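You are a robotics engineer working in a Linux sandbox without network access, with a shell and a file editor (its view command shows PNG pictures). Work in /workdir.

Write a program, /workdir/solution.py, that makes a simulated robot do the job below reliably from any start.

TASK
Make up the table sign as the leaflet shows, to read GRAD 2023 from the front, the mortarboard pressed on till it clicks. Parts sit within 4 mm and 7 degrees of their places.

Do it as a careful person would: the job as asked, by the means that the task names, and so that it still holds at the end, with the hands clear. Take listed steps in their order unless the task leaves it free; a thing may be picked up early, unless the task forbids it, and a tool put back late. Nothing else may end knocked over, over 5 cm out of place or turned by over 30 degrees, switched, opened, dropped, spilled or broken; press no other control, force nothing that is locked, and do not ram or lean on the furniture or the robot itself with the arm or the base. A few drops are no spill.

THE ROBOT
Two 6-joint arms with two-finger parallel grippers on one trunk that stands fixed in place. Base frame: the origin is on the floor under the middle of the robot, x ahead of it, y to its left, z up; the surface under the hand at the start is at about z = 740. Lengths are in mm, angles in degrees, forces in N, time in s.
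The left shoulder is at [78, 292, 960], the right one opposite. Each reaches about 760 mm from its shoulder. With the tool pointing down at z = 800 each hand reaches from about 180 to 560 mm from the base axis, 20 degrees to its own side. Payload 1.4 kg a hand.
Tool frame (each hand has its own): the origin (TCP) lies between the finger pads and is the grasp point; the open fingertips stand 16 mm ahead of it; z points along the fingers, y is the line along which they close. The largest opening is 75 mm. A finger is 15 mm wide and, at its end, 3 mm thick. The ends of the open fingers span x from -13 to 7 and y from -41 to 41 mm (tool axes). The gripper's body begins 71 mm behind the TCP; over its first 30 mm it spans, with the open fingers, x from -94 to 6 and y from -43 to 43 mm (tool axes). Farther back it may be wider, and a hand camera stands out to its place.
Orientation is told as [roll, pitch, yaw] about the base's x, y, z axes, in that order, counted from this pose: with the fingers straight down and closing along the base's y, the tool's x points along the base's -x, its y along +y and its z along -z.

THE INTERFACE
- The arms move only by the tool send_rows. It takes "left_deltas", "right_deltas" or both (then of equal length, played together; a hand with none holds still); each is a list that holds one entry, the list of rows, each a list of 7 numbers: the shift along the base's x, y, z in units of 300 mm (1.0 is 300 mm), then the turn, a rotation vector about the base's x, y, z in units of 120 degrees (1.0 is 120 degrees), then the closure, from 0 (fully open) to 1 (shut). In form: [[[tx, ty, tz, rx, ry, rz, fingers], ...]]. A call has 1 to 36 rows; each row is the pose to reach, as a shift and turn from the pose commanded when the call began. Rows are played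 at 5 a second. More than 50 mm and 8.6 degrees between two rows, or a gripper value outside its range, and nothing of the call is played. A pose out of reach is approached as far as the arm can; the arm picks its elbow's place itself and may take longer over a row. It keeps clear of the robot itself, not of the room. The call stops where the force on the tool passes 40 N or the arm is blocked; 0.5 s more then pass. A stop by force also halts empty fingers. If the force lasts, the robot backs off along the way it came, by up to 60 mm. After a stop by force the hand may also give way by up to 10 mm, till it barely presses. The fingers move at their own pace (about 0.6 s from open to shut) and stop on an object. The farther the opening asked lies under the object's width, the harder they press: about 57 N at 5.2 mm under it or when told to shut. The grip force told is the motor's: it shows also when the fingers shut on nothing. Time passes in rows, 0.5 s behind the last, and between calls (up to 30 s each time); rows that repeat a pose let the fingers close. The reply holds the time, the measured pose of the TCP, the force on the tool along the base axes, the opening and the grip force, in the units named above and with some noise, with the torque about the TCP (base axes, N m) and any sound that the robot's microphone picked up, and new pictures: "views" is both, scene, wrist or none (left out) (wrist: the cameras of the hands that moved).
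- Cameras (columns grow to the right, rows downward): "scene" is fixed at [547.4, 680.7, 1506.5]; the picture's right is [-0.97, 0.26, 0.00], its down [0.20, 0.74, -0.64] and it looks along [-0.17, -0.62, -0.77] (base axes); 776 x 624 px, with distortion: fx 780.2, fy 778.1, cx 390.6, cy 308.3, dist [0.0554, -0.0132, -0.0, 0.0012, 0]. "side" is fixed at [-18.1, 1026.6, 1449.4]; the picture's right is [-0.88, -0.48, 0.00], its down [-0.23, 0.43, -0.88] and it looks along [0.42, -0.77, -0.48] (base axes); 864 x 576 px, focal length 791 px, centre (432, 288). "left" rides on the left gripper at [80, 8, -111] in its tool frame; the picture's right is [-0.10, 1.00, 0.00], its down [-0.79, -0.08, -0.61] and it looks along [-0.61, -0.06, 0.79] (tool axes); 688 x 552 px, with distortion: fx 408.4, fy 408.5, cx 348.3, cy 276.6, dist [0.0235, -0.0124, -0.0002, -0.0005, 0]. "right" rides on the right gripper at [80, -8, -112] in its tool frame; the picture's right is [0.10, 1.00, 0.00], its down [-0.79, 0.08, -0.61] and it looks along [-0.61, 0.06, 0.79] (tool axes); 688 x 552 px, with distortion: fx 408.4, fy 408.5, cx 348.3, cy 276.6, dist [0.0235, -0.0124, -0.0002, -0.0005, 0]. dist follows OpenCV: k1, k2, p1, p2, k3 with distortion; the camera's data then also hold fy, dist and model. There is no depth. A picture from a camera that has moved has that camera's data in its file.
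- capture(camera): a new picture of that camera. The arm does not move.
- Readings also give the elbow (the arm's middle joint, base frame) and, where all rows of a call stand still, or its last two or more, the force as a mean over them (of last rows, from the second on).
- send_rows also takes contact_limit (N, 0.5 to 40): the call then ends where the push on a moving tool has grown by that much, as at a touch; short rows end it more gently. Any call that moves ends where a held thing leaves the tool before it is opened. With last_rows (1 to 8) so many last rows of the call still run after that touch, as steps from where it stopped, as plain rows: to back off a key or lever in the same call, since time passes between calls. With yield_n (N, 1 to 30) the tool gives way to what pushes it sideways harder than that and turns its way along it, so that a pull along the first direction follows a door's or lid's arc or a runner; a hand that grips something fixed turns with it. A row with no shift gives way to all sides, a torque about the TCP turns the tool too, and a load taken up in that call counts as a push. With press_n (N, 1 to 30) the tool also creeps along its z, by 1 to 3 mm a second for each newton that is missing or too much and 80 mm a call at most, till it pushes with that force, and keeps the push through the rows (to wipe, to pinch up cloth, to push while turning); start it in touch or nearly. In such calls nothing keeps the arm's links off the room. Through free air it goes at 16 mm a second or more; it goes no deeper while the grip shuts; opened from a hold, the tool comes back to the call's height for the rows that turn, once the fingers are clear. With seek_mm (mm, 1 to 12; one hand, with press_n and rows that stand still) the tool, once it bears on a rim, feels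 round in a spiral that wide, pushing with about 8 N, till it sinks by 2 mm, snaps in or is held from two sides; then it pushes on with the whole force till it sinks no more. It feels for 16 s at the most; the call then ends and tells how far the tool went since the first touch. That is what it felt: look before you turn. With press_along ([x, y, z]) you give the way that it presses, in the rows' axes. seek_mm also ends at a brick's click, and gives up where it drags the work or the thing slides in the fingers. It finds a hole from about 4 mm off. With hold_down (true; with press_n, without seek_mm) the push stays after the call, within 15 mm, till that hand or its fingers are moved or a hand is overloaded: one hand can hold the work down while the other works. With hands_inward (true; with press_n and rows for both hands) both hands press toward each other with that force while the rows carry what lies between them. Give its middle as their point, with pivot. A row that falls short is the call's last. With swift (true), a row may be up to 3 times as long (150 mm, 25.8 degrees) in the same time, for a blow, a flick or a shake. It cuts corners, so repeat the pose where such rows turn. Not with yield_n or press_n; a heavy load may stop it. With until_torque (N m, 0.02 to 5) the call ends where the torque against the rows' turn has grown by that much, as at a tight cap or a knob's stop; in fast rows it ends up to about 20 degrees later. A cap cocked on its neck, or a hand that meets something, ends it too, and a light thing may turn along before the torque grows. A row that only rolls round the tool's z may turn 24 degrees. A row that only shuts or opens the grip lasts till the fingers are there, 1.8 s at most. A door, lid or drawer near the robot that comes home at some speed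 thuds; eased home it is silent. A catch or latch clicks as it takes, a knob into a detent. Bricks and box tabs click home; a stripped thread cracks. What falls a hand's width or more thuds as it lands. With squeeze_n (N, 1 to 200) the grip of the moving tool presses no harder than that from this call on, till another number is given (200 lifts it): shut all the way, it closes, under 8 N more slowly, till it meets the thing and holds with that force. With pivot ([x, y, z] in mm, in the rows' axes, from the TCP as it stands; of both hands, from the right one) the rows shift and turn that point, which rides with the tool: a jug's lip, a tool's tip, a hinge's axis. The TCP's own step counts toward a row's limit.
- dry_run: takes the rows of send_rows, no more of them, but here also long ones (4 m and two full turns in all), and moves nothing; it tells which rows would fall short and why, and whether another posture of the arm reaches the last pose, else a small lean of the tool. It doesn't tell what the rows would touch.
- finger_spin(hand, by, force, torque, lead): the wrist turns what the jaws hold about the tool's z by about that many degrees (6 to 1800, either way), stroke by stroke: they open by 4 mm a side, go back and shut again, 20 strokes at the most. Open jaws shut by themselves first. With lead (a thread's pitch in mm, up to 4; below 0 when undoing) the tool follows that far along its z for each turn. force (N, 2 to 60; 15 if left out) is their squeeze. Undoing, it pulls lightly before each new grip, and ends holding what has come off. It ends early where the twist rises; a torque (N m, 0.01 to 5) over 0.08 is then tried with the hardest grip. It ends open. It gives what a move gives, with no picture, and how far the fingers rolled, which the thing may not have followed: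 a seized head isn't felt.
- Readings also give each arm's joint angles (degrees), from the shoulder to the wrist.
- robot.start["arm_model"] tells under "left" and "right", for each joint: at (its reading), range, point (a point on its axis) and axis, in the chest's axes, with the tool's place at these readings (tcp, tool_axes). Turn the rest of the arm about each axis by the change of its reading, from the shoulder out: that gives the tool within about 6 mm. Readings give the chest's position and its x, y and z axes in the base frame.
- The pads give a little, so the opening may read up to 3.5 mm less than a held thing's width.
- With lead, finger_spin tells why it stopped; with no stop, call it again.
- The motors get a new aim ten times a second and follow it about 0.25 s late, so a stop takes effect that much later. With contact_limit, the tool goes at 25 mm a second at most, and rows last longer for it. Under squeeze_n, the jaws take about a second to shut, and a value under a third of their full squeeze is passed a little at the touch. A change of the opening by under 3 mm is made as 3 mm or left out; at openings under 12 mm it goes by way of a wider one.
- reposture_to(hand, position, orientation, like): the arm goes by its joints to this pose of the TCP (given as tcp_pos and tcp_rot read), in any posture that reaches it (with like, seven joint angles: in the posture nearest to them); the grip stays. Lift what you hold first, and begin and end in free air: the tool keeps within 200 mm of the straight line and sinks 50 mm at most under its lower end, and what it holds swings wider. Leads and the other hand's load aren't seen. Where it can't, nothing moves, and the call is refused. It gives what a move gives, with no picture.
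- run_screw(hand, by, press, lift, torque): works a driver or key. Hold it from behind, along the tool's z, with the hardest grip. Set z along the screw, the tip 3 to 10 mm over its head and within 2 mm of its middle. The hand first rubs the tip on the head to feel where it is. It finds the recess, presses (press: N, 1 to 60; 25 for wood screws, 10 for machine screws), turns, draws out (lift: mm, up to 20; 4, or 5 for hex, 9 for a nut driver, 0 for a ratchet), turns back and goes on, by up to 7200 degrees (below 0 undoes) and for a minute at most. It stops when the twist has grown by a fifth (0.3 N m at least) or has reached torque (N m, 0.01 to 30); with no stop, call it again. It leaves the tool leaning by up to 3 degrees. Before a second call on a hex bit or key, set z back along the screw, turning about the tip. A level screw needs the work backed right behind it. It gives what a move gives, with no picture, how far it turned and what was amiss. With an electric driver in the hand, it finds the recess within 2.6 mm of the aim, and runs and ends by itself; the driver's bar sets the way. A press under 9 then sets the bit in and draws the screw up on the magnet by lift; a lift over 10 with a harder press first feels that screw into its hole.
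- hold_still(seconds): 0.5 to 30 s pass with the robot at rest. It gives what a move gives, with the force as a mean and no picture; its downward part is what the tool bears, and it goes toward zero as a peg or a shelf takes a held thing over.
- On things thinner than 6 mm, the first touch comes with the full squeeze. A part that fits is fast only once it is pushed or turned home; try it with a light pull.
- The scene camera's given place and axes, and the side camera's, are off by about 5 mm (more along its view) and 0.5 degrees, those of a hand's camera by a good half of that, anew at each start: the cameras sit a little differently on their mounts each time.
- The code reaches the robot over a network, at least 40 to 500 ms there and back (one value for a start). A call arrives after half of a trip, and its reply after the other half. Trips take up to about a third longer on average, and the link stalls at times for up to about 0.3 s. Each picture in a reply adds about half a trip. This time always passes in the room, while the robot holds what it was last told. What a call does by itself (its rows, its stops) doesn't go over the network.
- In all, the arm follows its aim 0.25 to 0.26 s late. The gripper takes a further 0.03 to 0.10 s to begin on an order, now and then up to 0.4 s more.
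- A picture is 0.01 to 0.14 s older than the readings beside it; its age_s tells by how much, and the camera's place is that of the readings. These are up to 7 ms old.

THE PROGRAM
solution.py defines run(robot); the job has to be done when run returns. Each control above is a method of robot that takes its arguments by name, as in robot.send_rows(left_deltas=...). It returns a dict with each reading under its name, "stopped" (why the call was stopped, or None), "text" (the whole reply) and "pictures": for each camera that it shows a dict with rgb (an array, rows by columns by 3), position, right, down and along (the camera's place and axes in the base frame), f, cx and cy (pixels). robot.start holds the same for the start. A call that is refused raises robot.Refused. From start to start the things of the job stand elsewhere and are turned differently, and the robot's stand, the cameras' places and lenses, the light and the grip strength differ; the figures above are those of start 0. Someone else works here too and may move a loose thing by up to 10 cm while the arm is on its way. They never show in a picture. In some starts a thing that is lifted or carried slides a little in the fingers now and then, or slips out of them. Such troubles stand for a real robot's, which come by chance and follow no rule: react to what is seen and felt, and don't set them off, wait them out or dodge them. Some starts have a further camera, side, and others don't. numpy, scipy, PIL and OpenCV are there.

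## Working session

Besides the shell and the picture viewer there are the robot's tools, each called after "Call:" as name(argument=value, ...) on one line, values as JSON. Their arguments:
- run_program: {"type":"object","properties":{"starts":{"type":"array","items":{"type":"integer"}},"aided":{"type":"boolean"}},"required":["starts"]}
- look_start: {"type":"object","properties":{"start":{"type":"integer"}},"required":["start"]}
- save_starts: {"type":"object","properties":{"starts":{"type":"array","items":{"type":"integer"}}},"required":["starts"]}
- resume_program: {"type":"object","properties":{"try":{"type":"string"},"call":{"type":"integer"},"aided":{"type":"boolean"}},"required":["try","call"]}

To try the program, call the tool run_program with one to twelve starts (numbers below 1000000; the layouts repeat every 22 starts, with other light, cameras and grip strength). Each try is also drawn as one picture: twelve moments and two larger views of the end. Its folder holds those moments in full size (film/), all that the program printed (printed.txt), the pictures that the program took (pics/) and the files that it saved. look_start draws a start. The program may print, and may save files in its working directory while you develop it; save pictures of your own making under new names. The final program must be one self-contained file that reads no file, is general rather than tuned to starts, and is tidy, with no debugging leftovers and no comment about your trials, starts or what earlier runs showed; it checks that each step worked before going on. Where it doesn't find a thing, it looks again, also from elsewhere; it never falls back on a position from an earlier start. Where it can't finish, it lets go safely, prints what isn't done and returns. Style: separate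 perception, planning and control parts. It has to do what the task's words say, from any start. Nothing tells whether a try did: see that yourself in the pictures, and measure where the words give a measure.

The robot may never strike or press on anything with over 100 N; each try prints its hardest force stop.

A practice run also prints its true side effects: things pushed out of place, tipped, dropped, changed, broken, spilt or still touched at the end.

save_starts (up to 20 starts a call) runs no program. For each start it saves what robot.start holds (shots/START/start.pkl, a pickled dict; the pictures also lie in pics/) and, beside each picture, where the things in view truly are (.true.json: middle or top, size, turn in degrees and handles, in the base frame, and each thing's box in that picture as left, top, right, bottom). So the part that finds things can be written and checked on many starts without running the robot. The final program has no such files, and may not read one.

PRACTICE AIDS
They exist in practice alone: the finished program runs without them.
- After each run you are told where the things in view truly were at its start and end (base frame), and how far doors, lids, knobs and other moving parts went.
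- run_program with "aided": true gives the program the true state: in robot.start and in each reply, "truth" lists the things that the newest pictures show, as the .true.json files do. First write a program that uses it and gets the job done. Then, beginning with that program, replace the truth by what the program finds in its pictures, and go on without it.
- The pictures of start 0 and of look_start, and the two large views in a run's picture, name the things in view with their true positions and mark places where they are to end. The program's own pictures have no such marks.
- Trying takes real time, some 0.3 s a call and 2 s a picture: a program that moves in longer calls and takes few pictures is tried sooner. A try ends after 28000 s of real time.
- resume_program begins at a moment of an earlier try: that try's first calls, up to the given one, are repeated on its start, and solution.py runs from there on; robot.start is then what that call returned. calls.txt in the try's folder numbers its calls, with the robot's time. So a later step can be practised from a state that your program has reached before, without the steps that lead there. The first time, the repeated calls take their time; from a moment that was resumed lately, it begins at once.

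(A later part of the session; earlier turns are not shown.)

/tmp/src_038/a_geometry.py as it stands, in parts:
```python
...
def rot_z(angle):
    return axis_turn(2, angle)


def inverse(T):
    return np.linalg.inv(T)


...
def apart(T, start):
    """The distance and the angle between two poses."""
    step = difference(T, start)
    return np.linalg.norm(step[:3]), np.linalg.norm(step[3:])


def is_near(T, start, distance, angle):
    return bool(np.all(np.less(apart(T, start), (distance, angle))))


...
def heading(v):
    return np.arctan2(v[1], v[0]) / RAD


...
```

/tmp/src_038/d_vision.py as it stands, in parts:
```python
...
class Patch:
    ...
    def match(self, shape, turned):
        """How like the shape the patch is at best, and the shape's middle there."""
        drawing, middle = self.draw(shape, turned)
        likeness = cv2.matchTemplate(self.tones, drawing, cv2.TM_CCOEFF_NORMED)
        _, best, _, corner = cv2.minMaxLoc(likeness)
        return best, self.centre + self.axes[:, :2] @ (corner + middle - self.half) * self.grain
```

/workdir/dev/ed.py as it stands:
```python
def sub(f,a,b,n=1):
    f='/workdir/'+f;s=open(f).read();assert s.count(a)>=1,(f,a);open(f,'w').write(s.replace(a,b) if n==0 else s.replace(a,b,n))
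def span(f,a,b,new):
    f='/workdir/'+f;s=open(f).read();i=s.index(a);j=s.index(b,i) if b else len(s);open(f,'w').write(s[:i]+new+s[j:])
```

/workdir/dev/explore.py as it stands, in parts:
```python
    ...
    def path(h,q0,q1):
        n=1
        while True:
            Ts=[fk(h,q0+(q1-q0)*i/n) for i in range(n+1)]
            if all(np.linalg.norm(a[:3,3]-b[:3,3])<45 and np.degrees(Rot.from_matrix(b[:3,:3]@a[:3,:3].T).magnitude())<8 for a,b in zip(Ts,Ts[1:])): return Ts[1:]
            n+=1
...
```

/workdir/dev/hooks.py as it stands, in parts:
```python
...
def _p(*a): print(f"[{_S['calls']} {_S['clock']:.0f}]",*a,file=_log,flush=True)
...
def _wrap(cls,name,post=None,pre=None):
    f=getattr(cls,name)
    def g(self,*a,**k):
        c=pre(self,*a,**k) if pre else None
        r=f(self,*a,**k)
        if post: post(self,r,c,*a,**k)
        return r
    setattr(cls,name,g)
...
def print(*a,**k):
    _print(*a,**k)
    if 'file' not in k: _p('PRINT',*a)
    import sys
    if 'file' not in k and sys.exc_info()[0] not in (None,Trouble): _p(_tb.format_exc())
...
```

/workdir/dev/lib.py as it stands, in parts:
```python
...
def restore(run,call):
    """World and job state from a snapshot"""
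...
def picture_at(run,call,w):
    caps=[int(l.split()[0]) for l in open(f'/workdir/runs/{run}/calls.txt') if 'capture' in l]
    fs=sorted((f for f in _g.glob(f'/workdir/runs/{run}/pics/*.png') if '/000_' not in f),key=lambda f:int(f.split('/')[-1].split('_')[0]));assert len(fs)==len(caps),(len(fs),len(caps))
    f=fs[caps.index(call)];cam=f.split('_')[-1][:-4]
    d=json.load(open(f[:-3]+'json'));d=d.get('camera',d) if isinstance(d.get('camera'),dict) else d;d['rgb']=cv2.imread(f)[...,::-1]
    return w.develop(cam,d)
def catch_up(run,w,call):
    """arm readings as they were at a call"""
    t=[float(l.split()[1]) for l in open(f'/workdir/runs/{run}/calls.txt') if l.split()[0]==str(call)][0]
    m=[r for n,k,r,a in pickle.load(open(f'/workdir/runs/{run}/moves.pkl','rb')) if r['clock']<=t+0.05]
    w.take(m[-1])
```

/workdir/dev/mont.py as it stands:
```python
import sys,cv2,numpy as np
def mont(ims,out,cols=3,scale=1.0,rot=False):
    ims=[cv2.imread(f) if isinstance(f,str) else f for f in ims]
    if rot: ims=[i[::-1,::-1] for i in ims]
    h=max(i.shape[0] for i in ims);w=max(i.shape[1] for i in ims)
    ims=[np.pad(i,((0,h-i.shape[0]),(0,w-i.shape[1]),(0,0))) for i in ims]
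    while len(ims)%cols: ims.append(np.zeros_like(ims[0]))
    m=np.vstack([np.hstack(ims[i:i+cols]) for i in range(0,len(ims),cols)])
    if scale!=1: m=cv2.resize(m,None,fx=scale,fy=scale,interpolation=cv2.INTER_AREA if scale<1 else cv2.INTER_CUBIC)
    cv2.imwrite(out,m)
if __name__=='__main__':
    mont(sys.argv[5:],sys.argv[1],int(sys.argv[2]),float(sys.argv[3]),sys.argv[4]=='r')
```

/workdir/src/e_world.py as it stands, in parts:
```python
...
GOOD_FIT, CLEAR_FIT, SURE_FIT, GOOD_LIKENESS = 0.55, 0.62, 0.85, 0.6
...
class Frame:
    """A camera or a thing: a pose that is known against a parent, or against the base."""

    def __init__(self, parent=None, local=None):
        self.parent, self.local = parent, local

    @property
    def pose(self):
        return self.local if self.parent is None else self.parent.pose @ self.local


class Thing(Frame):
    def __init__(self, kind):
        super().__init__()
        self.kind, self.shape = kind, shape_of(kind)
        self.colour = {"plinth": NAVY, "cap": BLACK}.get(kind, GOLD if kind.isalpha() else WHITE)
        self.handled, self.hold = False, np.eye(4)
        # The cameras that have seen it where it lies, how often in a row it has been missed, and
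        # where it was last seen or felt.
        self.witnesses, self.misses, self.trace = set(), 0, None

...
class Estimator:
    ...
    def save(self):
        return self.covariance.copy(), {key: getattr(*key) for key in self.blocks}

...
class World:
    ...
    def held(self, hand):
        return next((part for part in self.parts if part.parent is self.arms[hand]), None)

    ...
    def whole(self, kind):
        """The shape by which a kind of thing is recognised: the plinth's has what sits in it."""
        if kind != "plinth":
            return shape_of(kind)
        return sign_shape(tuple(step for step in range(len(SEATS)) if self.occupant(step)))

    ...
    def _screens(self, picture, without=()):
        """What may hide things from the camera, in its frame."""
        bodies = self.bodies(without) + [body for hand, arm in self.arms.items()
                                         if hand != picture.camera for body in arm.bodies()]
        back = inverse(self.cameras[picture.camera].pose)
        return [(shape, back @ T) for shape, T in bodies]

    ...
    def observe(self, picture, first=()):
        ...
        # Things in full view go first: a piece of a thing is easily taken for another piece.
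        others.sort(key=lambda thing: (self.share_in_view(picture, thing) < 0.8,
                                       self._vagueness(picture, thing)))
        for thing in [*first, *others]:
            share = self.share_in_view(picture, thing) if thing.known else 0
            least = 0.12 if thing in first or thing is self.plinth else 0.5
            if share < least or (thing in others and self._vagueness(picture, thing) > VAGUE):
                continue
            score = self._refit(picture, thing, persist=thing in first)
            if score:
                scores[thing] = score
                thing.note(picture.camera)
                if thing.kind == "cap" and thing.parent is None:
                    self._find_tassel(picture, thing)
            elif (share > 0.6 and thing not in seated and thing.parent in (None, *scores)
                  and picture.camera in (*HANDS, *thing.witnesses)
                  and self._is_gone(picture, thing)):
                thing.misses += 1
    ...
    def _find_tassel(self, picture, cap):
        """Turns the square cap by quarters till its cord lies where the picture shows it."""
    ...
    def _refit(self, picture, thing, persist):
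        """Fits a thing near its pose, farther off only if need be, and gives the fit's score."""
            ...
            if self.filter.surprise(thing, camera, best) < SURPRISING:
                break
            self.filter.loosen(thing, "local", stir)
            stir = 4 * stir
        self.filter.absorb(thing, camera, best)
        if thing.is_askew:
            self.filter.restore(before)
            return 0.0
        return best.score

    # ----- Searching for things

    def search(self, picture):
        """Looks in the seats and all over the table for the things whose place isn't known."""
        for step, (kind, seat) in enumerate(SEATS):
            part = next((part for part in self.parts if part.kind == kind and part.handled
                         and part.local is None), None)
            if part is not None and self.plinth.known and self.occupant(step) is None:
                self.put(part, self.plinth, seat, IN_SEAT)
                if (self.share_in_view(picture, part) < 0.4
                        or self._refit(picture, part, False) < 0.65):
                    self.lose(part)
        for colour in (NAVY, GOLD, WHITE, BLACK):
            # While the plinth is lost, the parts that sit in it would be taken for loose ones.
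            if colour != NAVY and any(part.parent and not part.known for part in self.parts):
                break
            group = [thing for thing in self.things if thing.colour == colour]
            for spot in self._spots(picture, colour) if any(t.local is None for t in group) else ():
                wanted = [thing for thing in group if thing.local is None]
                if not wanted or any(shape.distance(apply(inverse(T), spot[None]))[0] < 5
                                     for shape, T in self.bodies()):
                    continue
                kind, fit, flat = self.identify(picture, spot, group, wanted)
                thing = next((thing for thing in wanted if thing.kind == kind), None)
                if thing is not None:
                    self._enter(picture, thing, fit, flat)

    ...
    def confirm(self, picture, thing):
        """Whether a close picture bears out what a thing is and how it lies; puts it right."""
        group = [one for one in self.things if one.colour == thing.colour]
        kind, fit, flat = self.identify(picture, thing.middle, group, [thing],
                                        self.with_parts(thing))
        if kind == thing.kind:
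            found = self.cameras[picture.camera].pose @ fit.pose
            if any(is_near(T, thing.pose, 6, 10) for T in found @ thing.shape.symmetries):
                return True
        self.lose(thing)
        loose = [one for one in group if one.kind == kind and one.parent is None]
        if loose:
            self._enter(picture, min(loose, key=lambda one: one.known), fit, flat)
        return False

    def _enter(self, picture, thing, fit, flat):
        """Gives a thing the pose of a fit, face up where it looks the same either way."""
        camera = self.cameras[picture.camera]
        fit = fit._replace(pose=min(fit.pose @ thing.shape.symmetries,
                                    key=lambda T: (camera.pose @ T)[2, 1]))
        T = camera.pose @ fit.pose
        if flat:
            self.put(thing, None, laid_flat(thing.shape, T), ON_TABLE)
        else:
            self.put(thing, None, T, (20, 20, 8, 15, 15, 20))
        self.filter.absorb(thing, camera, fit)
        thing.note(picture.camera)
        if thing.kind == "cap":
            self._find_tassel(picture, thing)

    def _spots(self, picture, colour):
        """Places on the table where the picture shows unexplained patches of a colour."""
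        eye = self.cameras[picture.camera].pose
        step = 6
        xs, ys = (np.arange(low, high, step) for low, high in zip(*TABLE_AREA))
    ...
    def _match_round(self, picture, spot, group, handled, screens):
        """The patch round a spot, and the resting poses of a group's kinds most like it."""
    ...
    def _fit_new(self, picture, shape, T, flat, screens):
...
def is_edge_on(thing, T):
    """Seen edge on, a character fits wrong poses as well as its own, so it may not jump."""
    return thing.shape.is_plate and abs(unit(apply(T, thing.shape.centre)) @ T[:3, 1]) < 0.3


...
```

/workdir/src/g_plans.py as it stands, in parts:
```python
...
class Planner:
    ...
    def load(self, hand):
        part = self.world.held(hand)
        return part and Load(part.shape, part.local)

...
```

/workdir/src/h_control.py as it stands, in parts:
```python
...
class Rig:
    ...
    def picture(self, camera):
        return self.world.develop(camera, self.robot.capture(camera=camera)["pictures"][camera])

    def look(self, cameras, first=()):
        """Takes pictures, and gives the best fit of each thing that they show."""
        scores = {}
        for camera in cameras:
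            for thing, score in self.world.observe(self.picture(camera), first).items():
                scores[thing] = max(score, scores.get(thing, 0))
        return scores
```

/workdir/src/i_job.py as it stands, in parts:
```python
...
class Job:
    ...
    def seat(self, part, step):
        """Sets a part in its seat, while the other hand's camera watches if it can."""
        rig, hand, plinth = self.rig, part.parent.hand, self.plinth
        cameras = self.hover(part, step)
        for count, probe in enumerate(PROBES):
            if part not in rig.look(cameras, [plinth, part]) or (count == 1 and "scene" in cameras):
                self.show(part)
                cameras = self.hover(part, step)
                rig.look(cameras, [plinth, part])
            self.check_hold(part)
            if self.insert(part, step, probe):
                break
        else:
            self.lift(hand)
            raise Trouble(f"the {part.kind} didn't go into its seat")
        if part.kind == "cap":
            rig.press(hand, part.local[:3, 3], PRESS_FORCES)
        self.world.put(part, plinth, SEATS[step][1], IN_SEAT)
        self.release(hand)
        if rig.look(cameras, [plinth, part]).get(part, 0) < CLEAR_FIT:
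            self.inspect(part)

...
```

View /tmp/m.jpg

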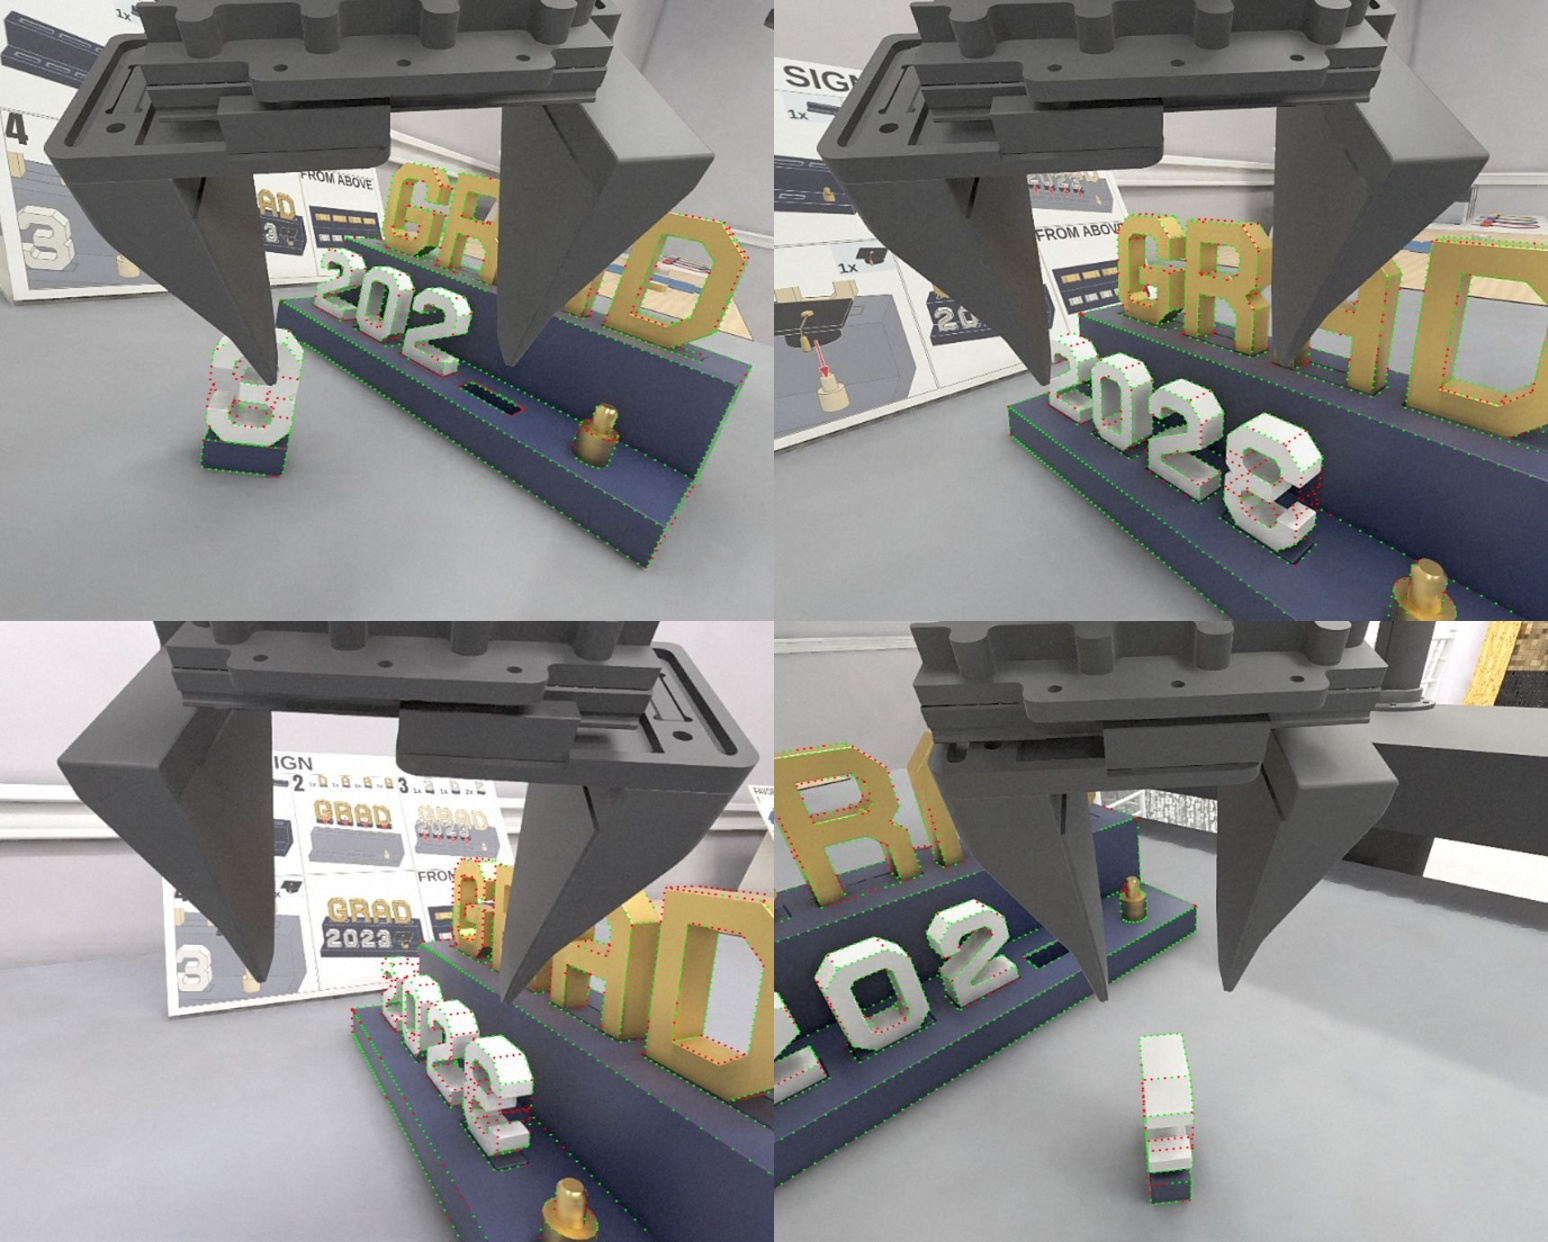

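```bash
cd /workdir && cat dev/lib.py; ls dev; ls runs/042_start293/pics | head -20; cat dev/t_pull.py | head -40
```

```text
import glob as _g,os as _o
_o.environ.setdefault('OPENBLAS_NUM_THREADS','1')
for _f in sorted(_g.glob('/workdir/src/*.py')): exec(compile(open(_f).read(),_f,'exec'))
import sys,pickle,json,time
sys.path.insert(0,'/workdir/dev')
from mont import mont
np.set_printoptions(precision=2,suppress=True,linewidth=220)
KIND={'sign plinth':'plinth','mortarboard':'cap','g-shaped letter':'G','r-shaped letter':'R','a-shaped letter':'A','d-shaped letter':'D','two-shaped numeral':'2','zero-shaped numeral':'0','three-shaped numeral':'3'}
def true_things(s):
    out={}
    for f in _g.glob(f'/workdir/shots/{s}/pics/*.true.json'):
        for t in json.load(open(f))['things']:
            if t['name'] not in KIND: continue
            k=KIND[t['name']];sh=shape_of(k);x,y=t['centre'][:2];T=sh.resting(rot_z(t['yaw'])@sh.rests[0],x,y)
            if k=='cap': T=T@shift(0,2,0)
            out[k,x,y]=(k,T)
    return list(out.values())
def draw(world,pic,scale=1.5,gamma=0.7,seen=None):
    im=(255*(pic.rgb[...,::-1]/255.)**gamma).astype(np.uint8);im[pic.screen>0,2]//=2
    im=cv2.resize(im,None,fx=scale,fy=scale,interpolation=cv2.INTER_CUBIC)
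    back=inverse(world.cameras[pic.camera].pose)
    def dot(p,c): cv2.circle(im,tuple(np.round(((p+0.5)*scale-0.5)*16).astype(int)),10,c,-1,cv2.LINE_AA,4)
    for t in world.things:
        if not t.known: continue
        T=back@t.pose;o=visible_outline(pic,t.shape,T,world._screens(pic,[t]))
        if len(o.points)==0: continue
        px,n,_=project_outline(pic,o,T);off,w=nearest_edges(pic,px,n,1.5)
        for p,ok in zip(px,(w>0)&(abs(off)<0.8)): dot(p,(0,255,0) if ok else (0,0,255))
    if world.leaflet.known:
        P=apply(back@world.leaflet.pose@rot_y(30),shell((0,-210,0),(0,210,297),6));P=P[pic.shows(P)]
        L=apply(inverse(back@world.leaflet.pose@rot_y(30)),P);P=P[(abs(L[:,1])>209)|(L[:,2]<1)|(L[:,2]>296)]
        for p in pic.project(P): dot(p,(255,0,255))
    return im
def restore(run,call):
    """World and job state from a snapshot"""
    st,cov,rig,grasp,cams,npic=pickle.load(open(f'/workdir/runs/{run}/s{call:04d}.pkl','rb'))
    n=run.split('start')[1];n=n if _o.path.exists(f'/workdir/shots/{n}') else 0;s=pickle.load(open(f'/workdir/shots/{n}/start.pkl','rb'));s['pictures']={c:s['pictures'][c] for c in cams}
    global CAMERAS;keep=CAMERAS;CAMERAS=cams
    w=World(s);CAMERAS=keep;o=list(w.arms.values())+w.things+[w.leaflet]+list(w.cameras.values())
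    for x,d in zip(o,st): x.__dict__.update({k:(o[v] if k=='parent' and v is not None else v) for k,v in d.items()})
    for t in w.things: t.handled=getattr(t,'tumbled',t.handled);t.witnesses=set(t.witnesses)
    w.filter.covariance=cov;w.grasp=grasp and Grasp(*grasp);return w
def picture_at(run,call,w):
    caps=[int(l.split()[0]) for l in open(f'/workdir/runs/{run}/calls.txt') if 'capture' in l]
    fs=sorted((f for f in _g.glob(f'/workdir/runs/{run}/pics/*.png') if '/000_' not in f),key=lambda f:int(f.split('/')[-1].split('_')[0]));assert len(fs)==len(caps),(len(fs),len(caps))
    f=fs[caps.index(call)];cam=f.split('_')[-1][:-4]
    d=json.load(open(f[:-3]+'json'));d=d.get('camera',d) if isinstance(d.get('camera'),dict) else d;d['rgb']=cv2.imread(f)[...,::-1]
    return w.develop(cam,d)
def catch_up(run,w,call):
    """arm readings as they were at a call"""
    t=[float(l.split()[1]) for l in open(f'/workdir/runs/{run}/calls.txt') if l.split()[0]==str(call)][0]
    m=[r for n,k,r,a in pickle.load(open(f'/workdir/runs/{run}/moves.pkl','rb')) if r['clock']<=t+0.05]
    w.take(m[-1])
arm.pkl
build.py
chk.py
ed.py
ex_guard.py
ex_pull.py
exlib.py
explore.py
find.txt
fit_arm.py
fit_cap.py
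fit_glyph.py
fit_grip.py
fit_plinth.py
fitcore.py
guard_rows.pkl
hooks.py
ins.py
kin.py
lg.sh
lib.py
m.png
m2.png
mont.py
mounts.pkl
plsum.py
reg_arm.py
reg_fr.py
sheet0.png
sheet1.png
sm.py
t1.py
t2.py
t3.py
t4.py
t5.py
t6.py
t7.py
t_47.py
t_63.py
t_64.py
t_afresh.py
t_bias.py
t_bias2.py
t_bias3.py
t_cal.py
t_cam.py
t_cap.py
t_creep.py
t_find.py
t_first.py
t_guard.py
t_guard2.py
t_guard3.py
t_j.py
t_lag.py
t_lag2.py
t_leaf.py
t_leaf2.py
t_leaf3.py
t_map.py
t_oor.py
t_own.py
t_own2.py
t_piv.py
t_plan.py
t_plinth.py
t_pull.py
t_seq.py
t_small.py
t_stiff.py
t_view.py
tab.py
x_ins.py
527_scene.json
527_scene.png
528_left.json
528_left.png
529_right.json
529_right.png
532_scene.json
532_scene.png
533_left.json
533_left.png
534_right.json
534_right.png
536_left.json
536_left.png
539_scene.json
539_scene.png
540_left.json
540_left.png
542_left.json
542_left.png
"""t_pull.py K N : displaced parts -> pickable? hook? old touch?"""
exec(open('/workdir/dev/lib.py').read())
K,N=int(sys.argv[1]),int(sys.argv[2])
old=open('/tmp/src_038/f_space.py').read();exec(old[old.index('def touches('):])
o=open('/tmp/src_038/g_plans.py').read();o=o[o.index('    def pull(self, part):'):o.index('    # ----- Sliding the plinth')]
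exec('class Old(Planner):\n'+o)
rng=np.random.default_rng(K);t00=time.time()
for s in list(range(22))[K::N]:
    st=pickle.load(open(f'shots/{s}/start.pkl','rb'))
    w=World(st);pics=[w.develop(c,st['pictures'][c]) for c in CAMERAS];w.find_leaflet(pics)
    tr=true_things(s);free=list(w.things)
    for k,T in tr:
        t=next((t for t in free if t.kind==k),None)
        if t: free.remove(t);w.put(t,None,T,ON_TABLE)
    pl,po=Planner(w),Old(w);n=0;hard=0
    for trial in range(70):
        part=w.parts[rng.integers(9)]
        if not part.known: continue
        T0=part.local;m=part.middle
        d=apply(rot_z(rng.uniform(0,360)),rng.uniform(40,100)*X)
        T=part.shape.resting(rot_z(rng.uniform(-30,30))@T0,*(m+d)[:2])
        if gaps_to(w.bodies([part])+FIXTURES[1:],apply(T[None],part.shape.hull))[0]<4: continue
        part.local=T;n+=1
        if not pl.picks(part):
            hard+=1;oldp=po.pull(part);line=f"{s} {part.kind} {part.middle[:2].round()} @{heading(T[:,0]):.0f} old {'y' if oldp else 'NO'}"
            for i in range(4):
                t0=time.process_time();p=pl.pull(part);dt=time.process_time()-t0
                if p is None: line+=f' | NONE {dt:.1f}s';break
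                tool=part.pose@p.reach.grasp.local
                line+=f" | {p.reach.hand[0]} tip{(apply(tool,16*Z)-part.middle).round()} lean{np.arccos(-tool[2,2])/RAD:.0f} way{p.way[:2].round()} {dt:.1f}s"
                part.local=shift(*(p.way-6*unit(p.way)))@part.local
                if pl.picks(part): line+=' OK';break
            print(line,flush=True)
        part.local=T0
    print('##',s,n,hard,flush=True)
```

```bash
cd /workdir && cat src/d_vision.py
```

```text
# ======================================================================================
# Perception: fitting shapes to a picture
# ======================================================================================

# Brightness and yellowness of each paint against the table, in natural logarithms.
TONES = np.array([(0.05, 1.3), (0.5, 0.05), (-0.7, -0.55), (-0.8, 0.05)], np.float32)
SHADE = 0.5
FEWEST_SAMPLES = 25

# The score is the share of the samples that lie on edges; weakest is that of the worst direction.
Fit = collections.namedtuple("Fit", "pose information gradient samples score weakest")
Outline = collections.namedtuple("Outline", "points tangents outward")


class Picture:
    """A camera's picture. Points that go with it are given in that camera's frame."""

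    def __init__(self, camera, data):
        self.camera = camera
        self.rgb = np.asarray(data["rgb"])
        self.height, self.width = self.rgb.shape[:2]
        self.focal = np.array([data["f"], data.get("fy", data["f"])])
        self.centre = np.array([data["cx"], data["cy"]])
        self.lens = np.asarray(data.get("dist", np.zeros(5)), float)
        u, _, vt = np.linalg.svd(np.c_[data["right"], data["down"], data["along"]])
        self.eye = pose(u @ vt, data["position"])
        self.screen = np.zeros((self.height, self.width), np.uint8)

    def gradients(self):
        """The structure tensor of the colours, against the brightness round about."""
        image = cv2.GaussianBlur(self.rgb.astype(np.float32), (0, 0), 0.7)
        dx, dy = (cv2.Scharr(image, -1, *axis, scale=1 / 32) for axis in ((1, 0), (0, 1)))
        mean = np.full((1, 3), 1 / 3, np.float32)
        level = (cv2.GaussianBlur(cv2.transform(image, mean), (0, 0), 4.0) + 30.0) ** 2
        products = (dx * dx, dx * dy, dy * dy)
        return np.dstack([cv2.transform(product, mean) / level for product in products])

    def tones(self):
        """Brightness and yellowness against the picture's greys, at halving resolutions."""
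        image = self.rgb.astype(np.float32) + 12
        bright, yellow = np.log(image.mean(2)), 1.3 * np.log(image[..., 0] / image[..., 2])
        grey = (abs(yellow) < 0.3) & (bright > np.log(75)) & (self.screen == 0)
        levels = [np.dstack([tone - np.median(tone[grey] if grey.any() else tone)
                             for tone in (bright, yellow)])]
        for _ in range(3):
            levels.append(cv2.pyrDown(levels[-1]))
        return levels

    def project(self, points):
        xy = points[..., :2] / np.maximum(points[..., 2:], 1.0)
        x, y = xy[..., 0], xy[..., 1]
        r2 = np.minimum(x * x + y * y, 2.0)
        k1, k2, p1, p2, k3 = self.lens
        radial = 1 + r2 * (k1 + r2 * (k2 + r2 * k3))
        bent = np.stack([x * radial + 2 * p1 * x * y + p2 * (r2 + 2 * x * x),
                         y * radial + p1 * (r2 + 2 * y * y) + 2 * p2 * x * y], -1)
        return bent * self.focal + self.centre

    def shows(self, points):
        """Which points lie in the picture and aren't screened by the camera's own gripper."""
        pixels = self.project(points)
        size = np.array([self.width, self.height])
        inside = (points[..., 2] > 30) & ((pixels > 3) & (pixels < size - 4)).all(-1)
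        cells = np.where(inside[..., None], pixels, 0).astype(int)
        return inside & (self.screen[cells[..., 1], cells[..., 0]] == 0)

    def hide(self, hulls):
        for points in hulls:
            corners = np.round(self.project(points)).astype(np.int32)
            cv2.fillConvexPoly(self.screen, cv2.convexHull(corners), 1)
        self.screen = cv2.dilate(self.screen, np.ones((7, 7), np.uint8))

    def tones_at(self, points, grain):
        """The tones at a 2-D array of points, smoothed to about that many mm."""
        pixels_per_grain = grain * self.focal[0] / max(np.median(points[..., 2]), 50.0)
        level = int(np.clip(np.log2(pixels_per_grain), 0, 3))
        return sample(self.tones[level], self.project(points) / 2 ** level)


def sample(image, pixels, method=cv2.INTER_LINEAR):
    return cv2.remap(image, pixels.astype(np.float32), None, method,
                     borderMode=cv2.BORDER_REPLICATE)


def hidden(points, bodies, margin):
    """Which points lie behind one of the bodies, given as shapes with their poses."""
    result = np.zeros(len(points), bool)
    for shape, T in bodies:
        back = inverse(T)
        starts = apply(back, points)
        length = np.linalg.norm(points, axis=1)
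        rays = (back[:3, 3] - starts) / length[:, None]
        middle = ((shape.centre - starts) * rays).sum(1)
        miss = ((starts + middle[:, None] * rays - shape.centre) ** 2).sum(1)
        half = np.sqrt(np.maximum((shape.radius + 2) ** 2 - miss, 0))
        way, end = np.maximum(middle - half, 1.5), np.minimum(middle + half, length - 25)
        live = np.flatnonzero((way < end) & ~result)
        for count in range(45):
            if not len(live):
                break
            gap = shape.distance(starts[live] + way[live, None] * rays[live]) - margin
            result[live[gap < 0]] = True
            way[live] += np.maximum(gap, 1.0 + 0.15 * count)
            live = live[(gap >= 0) & (way[live] < end[live])]
    return result


def along_lines(picture, lines, T, spacing):
    """Points spread over lines a few pixels apart, with the line that each lies on."""
    ends = picture.project(apply(T, lines))
    length = np.minimum(np.linalg.norm(ends[:, 1] - ends[:, 0], axis=1), 1200)
    counts = np.round(length / max(spacing, length.sum() / 2500)).astype(int)
    index = np.repeat(np.arange(len(lines)), counts)
    share = (np.arange(len(index)) - (np.cumsum(counts) - counts)[index] + 0.5) / counts[index]
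    spans = lines[index, 1] - lines[index, 0]
    return lines[index, 0] + share[:, None] * spans, unit(spans), index


def visible_outline(picture, shape, T, screens):
    """Samples of those edges of a shape that the picture should show."""
    points, tangents, index = along_lines(picture, shape.edges[:, :6].reshape(-1, 2, 3), T, 3.0)
    edges = shape.edges[index]
    first, second, kind, rounding = edges[:, 6:9], edges[:, 9:12], edges[:, 12], edges[:, 13:]
    view = unit(inverse(T)[:3, 3] - points)
    facing = np.stack([(first * view).sum(1), (second * view).sum(1)]) > 0
    inner, rim = facing.all(0), facing.any(0) & ~facing.all(0)
    keep = np.select([kind == FOLD, kind == SMOOTH], [inner, rim], inner | rim)
    keep &= picture.shows(apply(T, points))
    seen = apply(T, points[keep])
    keep[keep] = ~(hidden(seen, [(shape, T)], -0.3) | hidden(seen, screens, 1.5))

    bisector, outward = unit(first + second), unit(np.cross(tangents, view))
    outward *= np.sign((outward * bisector).sum(1, keepdims=True)) * rim[:, None]
    # The edges of a face that is seen edge on fall into one line, of which only the outermost show.
    crowded = shape.is_plate & keep & (abs(view[:, 1]) < 0.15) & (abs(tangents[:, 1]) < 0.5)
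    beyond = (points + 0.3 * outward - 100 * view)[crowded]
    keep[crowded] = rim[crowded] & ~hidden(apply(T, beyond), [(shape, T)], 0.0)
    axis = (first + second) / np.maximum(1 + (first * second).sum(1, keepdims=True), 0.3)
    points = points + rounding * (np.where(rim[:, None], outward, bisector) - axis)
    return Outline(points[keep], tangents[keep], outward[keep])


def project_outline(picture, outline, T):
    """The samples' pixels, their normals, and how far a step of the shape moves them that way."""
    points = apply(T, outline.points)
    pixels = picture.project(points)
    ahead = picture.project(points + 0.5 * outline.tangents @ T[:3, :3].T)
    normals = unit(ahead - pixels)[:, ::-1] * (1, -1)
    slope = np.c_[normals, -(normals * points[:, :2]).sum(1) / points[:, 2]]
    slope *= picture.focal[0] / points[:, 2:]
    return pixels, normals, np.c_[slope, np.cross(points - T[:3, 3], slope) * RAD]


def edge_strength(picture, pixels, normals, offsets):
    """The picture's gradient across and along each sample, at offsets along its normal."""
    tensor = sample(picture.gradients, pixels[:, None] + offsets[:, None] * normals[:, None],
                    cv2.INTER_CUBIC)
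    nx, ny = normals[:, :1], normals[:, 1:]
    across = tensor[..., 0] * nx * nx + 2 * tensor[..., 1] * nx * ny + tensor[..., 2] * ny * ny
    along = tensor[..., 0] + tensor[..., 2] - across
    return np.sqrt(np.maximum(across, 0)), np.sqrt(np.maximum(along, 0))


def nearest_edges(picture, pixels, normals, window):
    """For each sample, the offset of the likeliest edge within a window, and a weight for it."""
    offsets = np.arange(-window - 0.5, window + 0.51, 0.5)
    across, along = edge_strength(picture, pixels, normals, offsets)
    middle = across[:, 1:-1]
    peaks = ((middle > across[:, :-2]) & (middle >= across[:, 2:])
             & (middle > 2.5 * along[:, 1:-1]) & (middle > 0.012))
    merit = peaks * np.sqrt(middle) * np.exp(-0.5 * (offsets[1:-1] / (0.6 * window)) ** 2)
    best = merit.argmax(1) + 1
    before, peak, after = (across[np.arange(len(best)), best + i] for i in (-1, 0, 1))
    found = merit.max(1) > 0
    fine = 0.25 * (before - after) / np.minimum(before - 2 * peak + after, -1e-9)
    return np.where(found, offsets[best] + fine, 0), found * peak / (peak + 0.03)


def pixel_spread(picture, outline, T, covariance):
    """How many pixels the samples may lie off, as a standard deviation."""
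    slopes = project_outline(picture, outline, T)[2]
    return np.sqrt(np.percentile(((slopes @ covariance) * slopes).sum(1), 90))


def rough_fit(picture, outline, T, covariance, random):
    """The pose, among many drawn round T, at which most samples fall on edges."""
    few = Outline(*(part[::len(part) // 150 + 1] for part in outline))
    for _ in range(4):
        spread = pixel_spread(picture, few, T, covariance)
        if spread < 1.0:
            break
        window = int(min(3 * spread + 3, 60))
        pixels, normals, slopes = project_outline(picture, few, T)
        across, along = edge_strength(picture, pixels, normals, np.arange(-window, window + 1.0))
        merit = np.maximum(across - 1.5 * along, 0)
        blur = max(0.7, window / 16)
        merit = ndimage.gaussian_filter1d(
            ndimage.maximum_filter1d(merit / (merit + 0.03), int(1.5 * blur), axis=1), blur, axis=1)
        merit[:, [0, -1]] = merit.mean()
        mean, scatter = np.zeros(6), covariance
        for _ in range(5):
            steps = mean + random.standard_normal((1200, 6)) @ np.linalg.cholesky(scatter).T
            cells = np.clip(np.round(steps @ slopes.T) + window, 0, 2 * window).astype(int)
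            best = steps[np.argsort(-merit[np.arange(len(merit)), cells].sum(1))[:30]]
            mean, scatter = best.mean(0), 1.3 * np.cov(best.T) + 1e-4 * covariance
        T, covariance = nudged(T, best[0]), covariance / 9
    return T


def fine_fit(picture, outline, T, prior, covariance):
    """The least-squares fit of the samples to the picture's edges, near a prior pose."""
    stiffness = np.zeros((7, 7))
    stiffness[:6, :6], stiffness[6, 6] = np.linalg.inv(covariance), 1 / 0.25 ** 2
    noise = 0.25 ** 2 * max(1.0, len(outline.points) / 40)
    for window in (3.0, 2.0, 2.0, 1.5, 1.5):
        pixels, normals, slopes = project_outline(picture, outline, T)
        swell = np.sign((slopes[:, :3] * (outline.outward @ T[:3, :3].T)).sum(1))
        slopes = np.c_[slopes, swell]
        offsets, weights = nearest_edges(picture, pixels, normals, window)
        weights = weights / (1 + (offsets / (0.35 * window)) ** 2) / noise
        information = slopes.T @ (slopes * weights[:, None])
        gradient = slopes.T @ (offsets * weights)
        step = np.linalg.solve(information + stiffness,
                               gradient + stiffness @ np.r_[difference(prior, T), 0])
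        T = nudged(T, step[:6])
    met = (weights > 0) & (abs(offsets - slopes @ step) < 0.8)
    shares = np.linalg.solve(normals.T @ normals + np.eye(2), normals[met].T @ normals[met])
    gradient = gradient - information[:, :6] @ step[:6]
    share = information[:6, 6] / (information[6, 6] + stiffness[6, 6])
    return Fit(T, information[:6, :6] - np.outer(share, information[6, :6]),
               gradient[:6] - share * gradient[6], len(met), met.mean(),
               np.linalg.eigvals(shares).real.min())


def fit_shape(picture, shape, T, covariance, screens, random):
    """The best fit of a shape near a pose, or None where too little of it is in view."""
    outline = visible_outline(picture, shape, T, screens)
    if len(outline.points) < FEWEST_SAMPLES:
        return None
    start = rough_fit(picture, outline, T, covariance, random)
    if pixel_spread(picture, outline, T, np.diag(difference(start, T) ** 2)) > 2:
        outline = visible_outline(picture, shape, start, screens)
        if len(outline.points) < FEWEST_SAMPLES:
            return None
    return fine_fit(picture, outline, start, T, covariance)


def fit_fingers(picture, opening, T, covariance, random):
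    points, tangents, _ = along_lines(picture, finger_outline(picture.camera, opening), T, 4.0)
    keep = picture.shows(apply(T, points))
    outline = Outline(points[keep], tangents[keep], 0 * points[keep])
    fits = [fine_fit(picture, outline, rough_fit(picture, outline, T, covariance, random), T,
                     covariance) for _ in range(3)]
    return max(fits, key=lambda fit: fit.score)


class Patch:
    """The picture round a point, seen straight on at a fixed scale, to match shapes against."""

    def __init__(self, picture, centre, radius, grain, up, screens):
        along = unit(centre)
        right = unit(np.cross(Y, along))
        self.axes = np.c_[right, np.cross(along, right), along]
        self.centre, self.grain, self.up = centre, grain, up
        self.half = int(radius / grain) + 5
        ticks = np.arange(-self.half, self.half + 1) * grain
        points = centre + np.stack(np.meshgrid(ticks, ticks), -1) @ self.axes[:, :2].T
        self.shown = picture.shows(points)
        self.shown[self.shown] = ~hidden(points[self.shown], screens, 1.0)
        self.tones = picture.tones_at(points, grain)
        if self.shown.any():
            plain = self.shown & (abs(self.tones) < 0.35).all(-1)
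            self.tones[~self.shown] = np.median(self.tones[plain if plain.any() else self.shown], 0)

    def draw(self, shape, turned):
        """The shape as it would look here, and the pixel of its middle."""
        points, normals = shape.surface
        R = self.axes.T @ turned[:3, :3]
        depth = np.linalg.norm(self.centre)
        placed = (points - shape.centre) @ R.T + depth * Z
        front = np.flatnonzero(((normals @ R.T) * placed).sum(1) < 0)
        front = front[np.argsort(-placed[front, 2])]
        cells = np.round(placed[front, :2] * depth / placed[front, 2:] / self.grain).astype(int)
        cells = np.clip(cells, 4 - self.half, self.half - 4)
        middle = 3 - cells.min(0)
        cells += middle
        tones = TONES[shape.paints[front]]
        tones[:, 0] -= SHADE * (1 - np.clip(normals[front] @ turned[:3, :3].T @ self.up, 0, 1))
        drawing = np.zeros((*(cells.max(0)[::-1] + 4), 2), np.float32)
        drawing[cells[:, 1], cells[:, 0]] = tones
        return cv2.GaussianBlur(drawing, (0, 0), 0.6), middle

    def match(self, shape, turned):
        """How like the shape the patch is at best, and the shape's middle there."""
        drawing, middle = self.draw(shape, turned)
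        likeness = cv2.matchTemplate(self.tones, drawing, cv2.TM_CCOEFF_NORMED)
        _, best, _, corner = cv2.minMaxLoc(likeness)
        return best, self.centre + self.axes[:, :2] @ (corner + middle - self.half) * self.grain
```

```bash
cd /workdir && cat > dev/t_mirror.py <<'EOF'
"""t_mirror.py RUNGLOB : right-way and mirrored scores of characters in the hand cameras' pictures"""
exec(open('/workdir/dev/lib.py').read())
import re
for d in sorted(_g.glob(f'/workdir/runs/{sys.argv[1]}*')):
    run=d.split('/')[-1];L=open(d+'/log.txt').read().split('\n');out=[]
    for i,l in enumerate(L):
        m=re.match(r'\[(\d+) \d+\] INSERT (\S+) ',l)
        if not m or m[2] in('cap','A','0'): continue
        c=int(m[1])
        if not _o.path.exists(f'{d}/s{c:04d}.pkl'): continue
        w=restore(run,c);part=w.held('left') or w.held('right')
        pic=picture_at(run,c-1,w)
        b=w.filter.save();s=w._refit(pic,part,True);w.filter.restore(b)
        part.local,part.hold=part.local@rot_z(180),rot_z(180)@part.hold
        GOOD_FIT=0.3;t=w._refit(pic,part,True);GOOD_FIT=0.55
        out.append(f"{part.kind}{pic.camera[0]} {s:.2f}/{t:.2f}")
    print(run,' '.join(out),flush=True)
EOF
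timeout 500 python3 dev/t_mirror.py 038
```

```text
038_start266 Gr 0.69/0.60 Gr 0.74/0.61 Rl 0.81/0.63 Dl 0.81/0.59 2s 0.69/0.50 2r 0.72/0.50 2s 0.77/0.65 3r 0.00/0.35 3r 0.61/0.43
038_start269 Gr 0.80/0.65 Rl 0.74/0.58 Rl 0.72/0.56 Dl 0.71/0.51 2l 0.68/0.55 2s 0.00/0.00 3s 0.00/0.00 3s 0.00/0.00
038_start275 Gr 0.79/0.67 Rl 0.75/0.58 Dl 0.79/0.53 2r 0.81/0.56 2s 0.72/0.65 2s 0.68/0.57 3r 0.68/0.51
038_start276 Gr 0.76/0.62 Rl 0.64/0.48 Dl 0.77/0.59 Dl 0.73/0.53 Dl 0.78/0.52 Dl 0.77/0.51 2s 0.00/0.00 2r 0.86/0.65 2r 0.85/0.63 3r 0.81/0.63
038_start277 Gr 0.77/0.64 Rl 0.78/0.62 Dl 0.77/0.59 2l 0.74/0.58 2s 0.00/0.00 3s 0.00/0.00
038_start278 Gr 0.81/0.66 Rl 0.80/0.59 Dl 0.77/0.54 2l 0.81/0.60 2s 0.00/0.47 3s 0.00/0.00
038_start279 Gr 0.78/0.64 Rl 0.79/0.60 Dl 0.79/0.56 Dl 0.78/0.54 2r 0.82/0.58 2r 0.81/0.59 3r 0.72/0.58
038_start280 Gr 0.74/0.62 Rl 0.84/0.64 Dl 0.83/0.60 2l 0.82/0.62 2s 0.56/0.50 3r 0.00/0.48
038_start281 Gr 0.83/0.68 Rl 0.74/0.62 Ds 0.00/0.00 2l 0.72/0.55 2s 0.00/0.00 3s 0.58/0.00
038_start282 Gr 0.78/0.66 Rr 0.75/0.54 Dr 0.84/0.56 2r 0.76/0.52 2r 0.84/0.55 3r 0.68/0.51 3r 0.69/0.55
038_start283 Gr 0.64/0.53 Rl 0.67/0.56 Ds 0.79/0.52 Ds 0.76/0.44 2s 0.66/0.55 2s 0.62/0.48 3s 0.63/0.51
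038_start284 Gr 0.77/0.65 Rl 0.78/0.62 Ds 0.00/0.00 2l 0.69/0.50 2l 0.73/0.54 2s 0.00/0.48 3s 0.00/0.42
```

```bash
cd /workdir && python3 - <<'EOF'
exec(open('/workdir/dev/ed.py').read())
sub('dev/lib.py',";assert len(fs)==len(caps),(len(fs),len(caps))",";caps=caps[len(caps)-len(fs):]")
EOF
cat > /tmp/t.py <<'EOF'
exec(open('/workdir/dev/lib.py').read())
run='042_start293'
w=restore(run,477);catch_up(run,w,484);pic=picture_at(run,484,w)
part=w.parts[7];print(part.kind,part.pose)
w._refit(pic,w.plinth,True)
b=w.filter.save();s=w._refit(pic,part,True);w.filter.restore(b)
part.local=part.local@rot_z(180);t=w._refit(pic,part,True);print(s,t)
group=[one for one in w.things if one.colour==part.colour]
sc=w._screens(pic,[part])
patch,ms=w._match_round(pic,part.middle,group,{'3'},sc)
for l,k,T in ms[:8]:
    r=[]
    for flat in (True,False):
        f=w._fit_new(pic,w.whole(k),T,flat,sc);r.append((round(f.score,2),round(patch.match(w.whole(k),f.pose)[0],2)))
    print(round(l,2),k,T[2,:3],round(heading(T[:,0])),r)
EOF
python3 /tmp/t.py
```

```text
3 [[  0.75  -0.66   0.   469.48]
 [  0.66   0.75   0.    50.84]
 [ -0.     0.     1.   739.92]
 [  0.     0.     0.     1.  ]]
0.6435643564356436 0.8
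0.74 3 [0. 0. 1.] 36 [(np.float64(0.66), 0.74), (np.float64(0.7), 0.74)]
0.74 3 [0. 0. 1.] 48 [(np.float64(0.68), 0.74), (np.float64(0.69), 0.74)]
0.72 3 [ 0. -1.  0.] -132 [(np.float64(0.27), 0.72), (np.float64(0.39), 0.65)]
0.71 0 [ 0. -1.  0.] -132 [(np.float64(0.28), 0.71), (np.float64(0.39), 0.67)]
0.71 2 [ 0. -1.  0.] -132 [(np.float64(0.26), 0.71), (np.float64(0.36), 0.68)]
0.71 3 [0. 1. 0.] 48 [(np.float64(0.31), 0.71), (np.float64(0.33), 0.71)]
0.71 3 [ 0. -1.  0.] -144 [(np.float64(0.4), 0.72), (np.float64(0.4), 0.65)]
0.71 3 [0. 1. 0.] 36 [(np.float64(0.39), 0.71), (np.float64(0.38), 0.68)]
```

```bash
cd /workdir && cat > /tmp/e2.py <<'EOF'
exec(open('/workdir/dev/ed.py').read())
sub('src/e_world.py','''        self.handled, self.hold = False, np.eye(4)
''','''        self.handled, self.hold = False, np.eye(4)
        # Whether it is a character that may have come to lie the other way round by itself.
        self.may_be_mirrored = False
''')
sub('src/e_world.py','''    @property
    def in_hand(self):
''','''    def mirror(self):
        self.local, self.hold = self.local @ rot_z(180), rot_z(180) @ self.hold

    @property
    def in_hand(self):
''')
sub('src/e_world.py','''            score = self._refit(picture, thing, persist=thing in first)
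''','''            score = self._refit_either_way(picture, thing, persist=thing in first)
''')
sub('src/e_world.py','''        return best.score

    # ----- Searching for things
''','''        return best.score

    def _refit_either_way(self, picture, thing, persist):
        """A character's mirror image fits it nearly as well, so in doubt both are tried."""
        before = self.filter.save()
        score = self._refit(picture, thing, persist)
        if (not thing.may_be_mirrored
                or is_edge_on(thing, inverse(self.cameras[picture.camera].pose) @ thing.pose)):
            return score
        after = self.filter.save()
        self.filter.restore(before)
        thing.mirror()
        mirrored = self._refit(picture, thing, persist)
        if mirrored > max(score + 0.05, CLEAR_FIT):
            return mirrored
        thing.mirror()
        self.filter.restore(after)
        return score

    # ----- Searching for things
''')
sub('src/e_world.py','''                        or self._refit(picture, part, False) < 0.65):''','''                        or self._refit_either_way(picture, part, False) < 0.65):''')
sub('src/e_world.py','''            if any(is_near(T, thing.pose, 6, 10) for T in found @ thing.shape.symmetries):
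''','''            likes = rot_z([0, 180]) if thing.may_be_mirrored else thing.shape.symmetries
            if any(is_near(T, thing.pose, 6, 10) for T in found @ likes):
''')
sub('src/e_world.py','''        if thing.kind == "cap":
            self._find_tassel(picture, thing)

    def _spots''','''        if thing.kind == "cap":
            self._find_tassel(picture, thing)
        elif thing.handled and thing.shape.is_plate and len(thing.shape.symmetries) == 1:
            thing.may_be_mirrored = True
            self._refit_either_way(picture, thing, False)

    def _spots''')
sub('src/i_job.py','''        if rig.look(cameras, [plinth, part]).get(part, 0) < CLEAR_FIT:
''','''        if rig.look(cameras, [plinth, part]).get(part, 0) < CLEAR_FIT or part.may_be_mirrored:
''')
EOF
python3 /tmp/e2.py; awk 'length>100 {print FILENAME": "FNR": "length}' src/*.py
cat >> dev/hooks.py <<'EOF'
def _ew(w,r,c,pic,t,*a,**k):
    if t.may_be_mirrored and t.local is not None and apart(c,t.local)[1]>150: _p('   MIRRORED',t.kind,pic.camera,f'{r:.2f}')
_wrap(World,'_refit_either_way',_ew,lambda w,pic,t,*a,**k:t.local)
EOF
python3 - <<'EOF'
import pickle
f='/workdir/runs/042_start293/s0520.pkl'
d=list(pickle.load(open(f,'rb')))
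for x in d[0]:
    if x.get('kind')=='3': x['may_be_mirrored']=True
pickle.dump(tuple(d),open(f,'wb'))
EOF
sed -n 516,524p runs/042_start293/calls.txt; python3 dev/build.py d snap=042_start293:520 "CALL_CAP=900" "CPU_CAP=400"
```

```text
516 927.3 s capture
517 932.5 s send_rows
518 933.4 s reposture_to
519 938.3 s send_rows
520 938.4 s capture
521 943.6 s send_rows
522 943.8 s capture
523 944.5 s capture
524 944.8 s capture
```

Call:
resume_program(try="042_start293", call=520)

```text
start 293: the program ran to its end; ended at 1413 s after 233 calls; force stops 0; side effects: none; picture: runs/043_start293/film.png
truly, at the start (base frame, mm): sign plinth middle [440.0, -111.0, 779.0], turned 171.0 degrees; g-shaped letter middle [590.0, -515.0, 748.0], turned -119.0 degrees; r-shaped letter middle [567.0, 63.0, 748.0], turned -62.0 degrees; a-shaped letter middle [570.0, -263.0, 748.0], turned -100.0 degrees; d-shaped letter middle [611.0, 168.0, 748.0], turned -68.0 degrees; two-shaped numeral middle [563.0, -434.0, 748.0], turned -86.0 degrees; zero-shaped numeral middle [482.0, 153.0, 748.0], turned -79.0 degrees; two-shaped numeral middle [405.0, 66.0, 748.0], turned -123.0 degrees; three-shaped numeral middle [478.0, -475.0, 748.0], turned -85.0 degrees; mortarboard middle [356.0, -292.0, 751.0], turned -114.0 degrees
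truly, at the end (base frame, mm): sign plinth middle [440.0, -111.0, 779.0], turned 171.0 degrees; g-shaped letter middle [532.0, -157.0, 846.0], turned 171.0 degrees; r-shaped letter middle [468.0, -147.0, 846.0], turned 171.0 degrees; a-shaped letter middle [402.0, -136.0, 846.0], turned 171.0 degrees; d-shaped letter middle [337.0, -125.0, 846.0], turned 171.0 degrees; two-shaped numeral middle [453.0, -83.0, 781.0], turned 171.0 degrees; zero-shaped numeral middle [503.0, -91.0, 781.0], turned 171.0 degrees; two-shaped numeral middle [552.0, -99.0, 781.0], turned 171.0 degrees; three-shaped numeral middle [404.0, -75.0, 781.0], turned 171.0 degrees; mortarboard middle [343.0, -57.0, 791.0], turned 171.0 degrees
Trouble: can't find the 3
Trouble: the 3 slipped from the left hand
The sign is made up.
calls 753 pics 313 clock 1412 cpu 73
```

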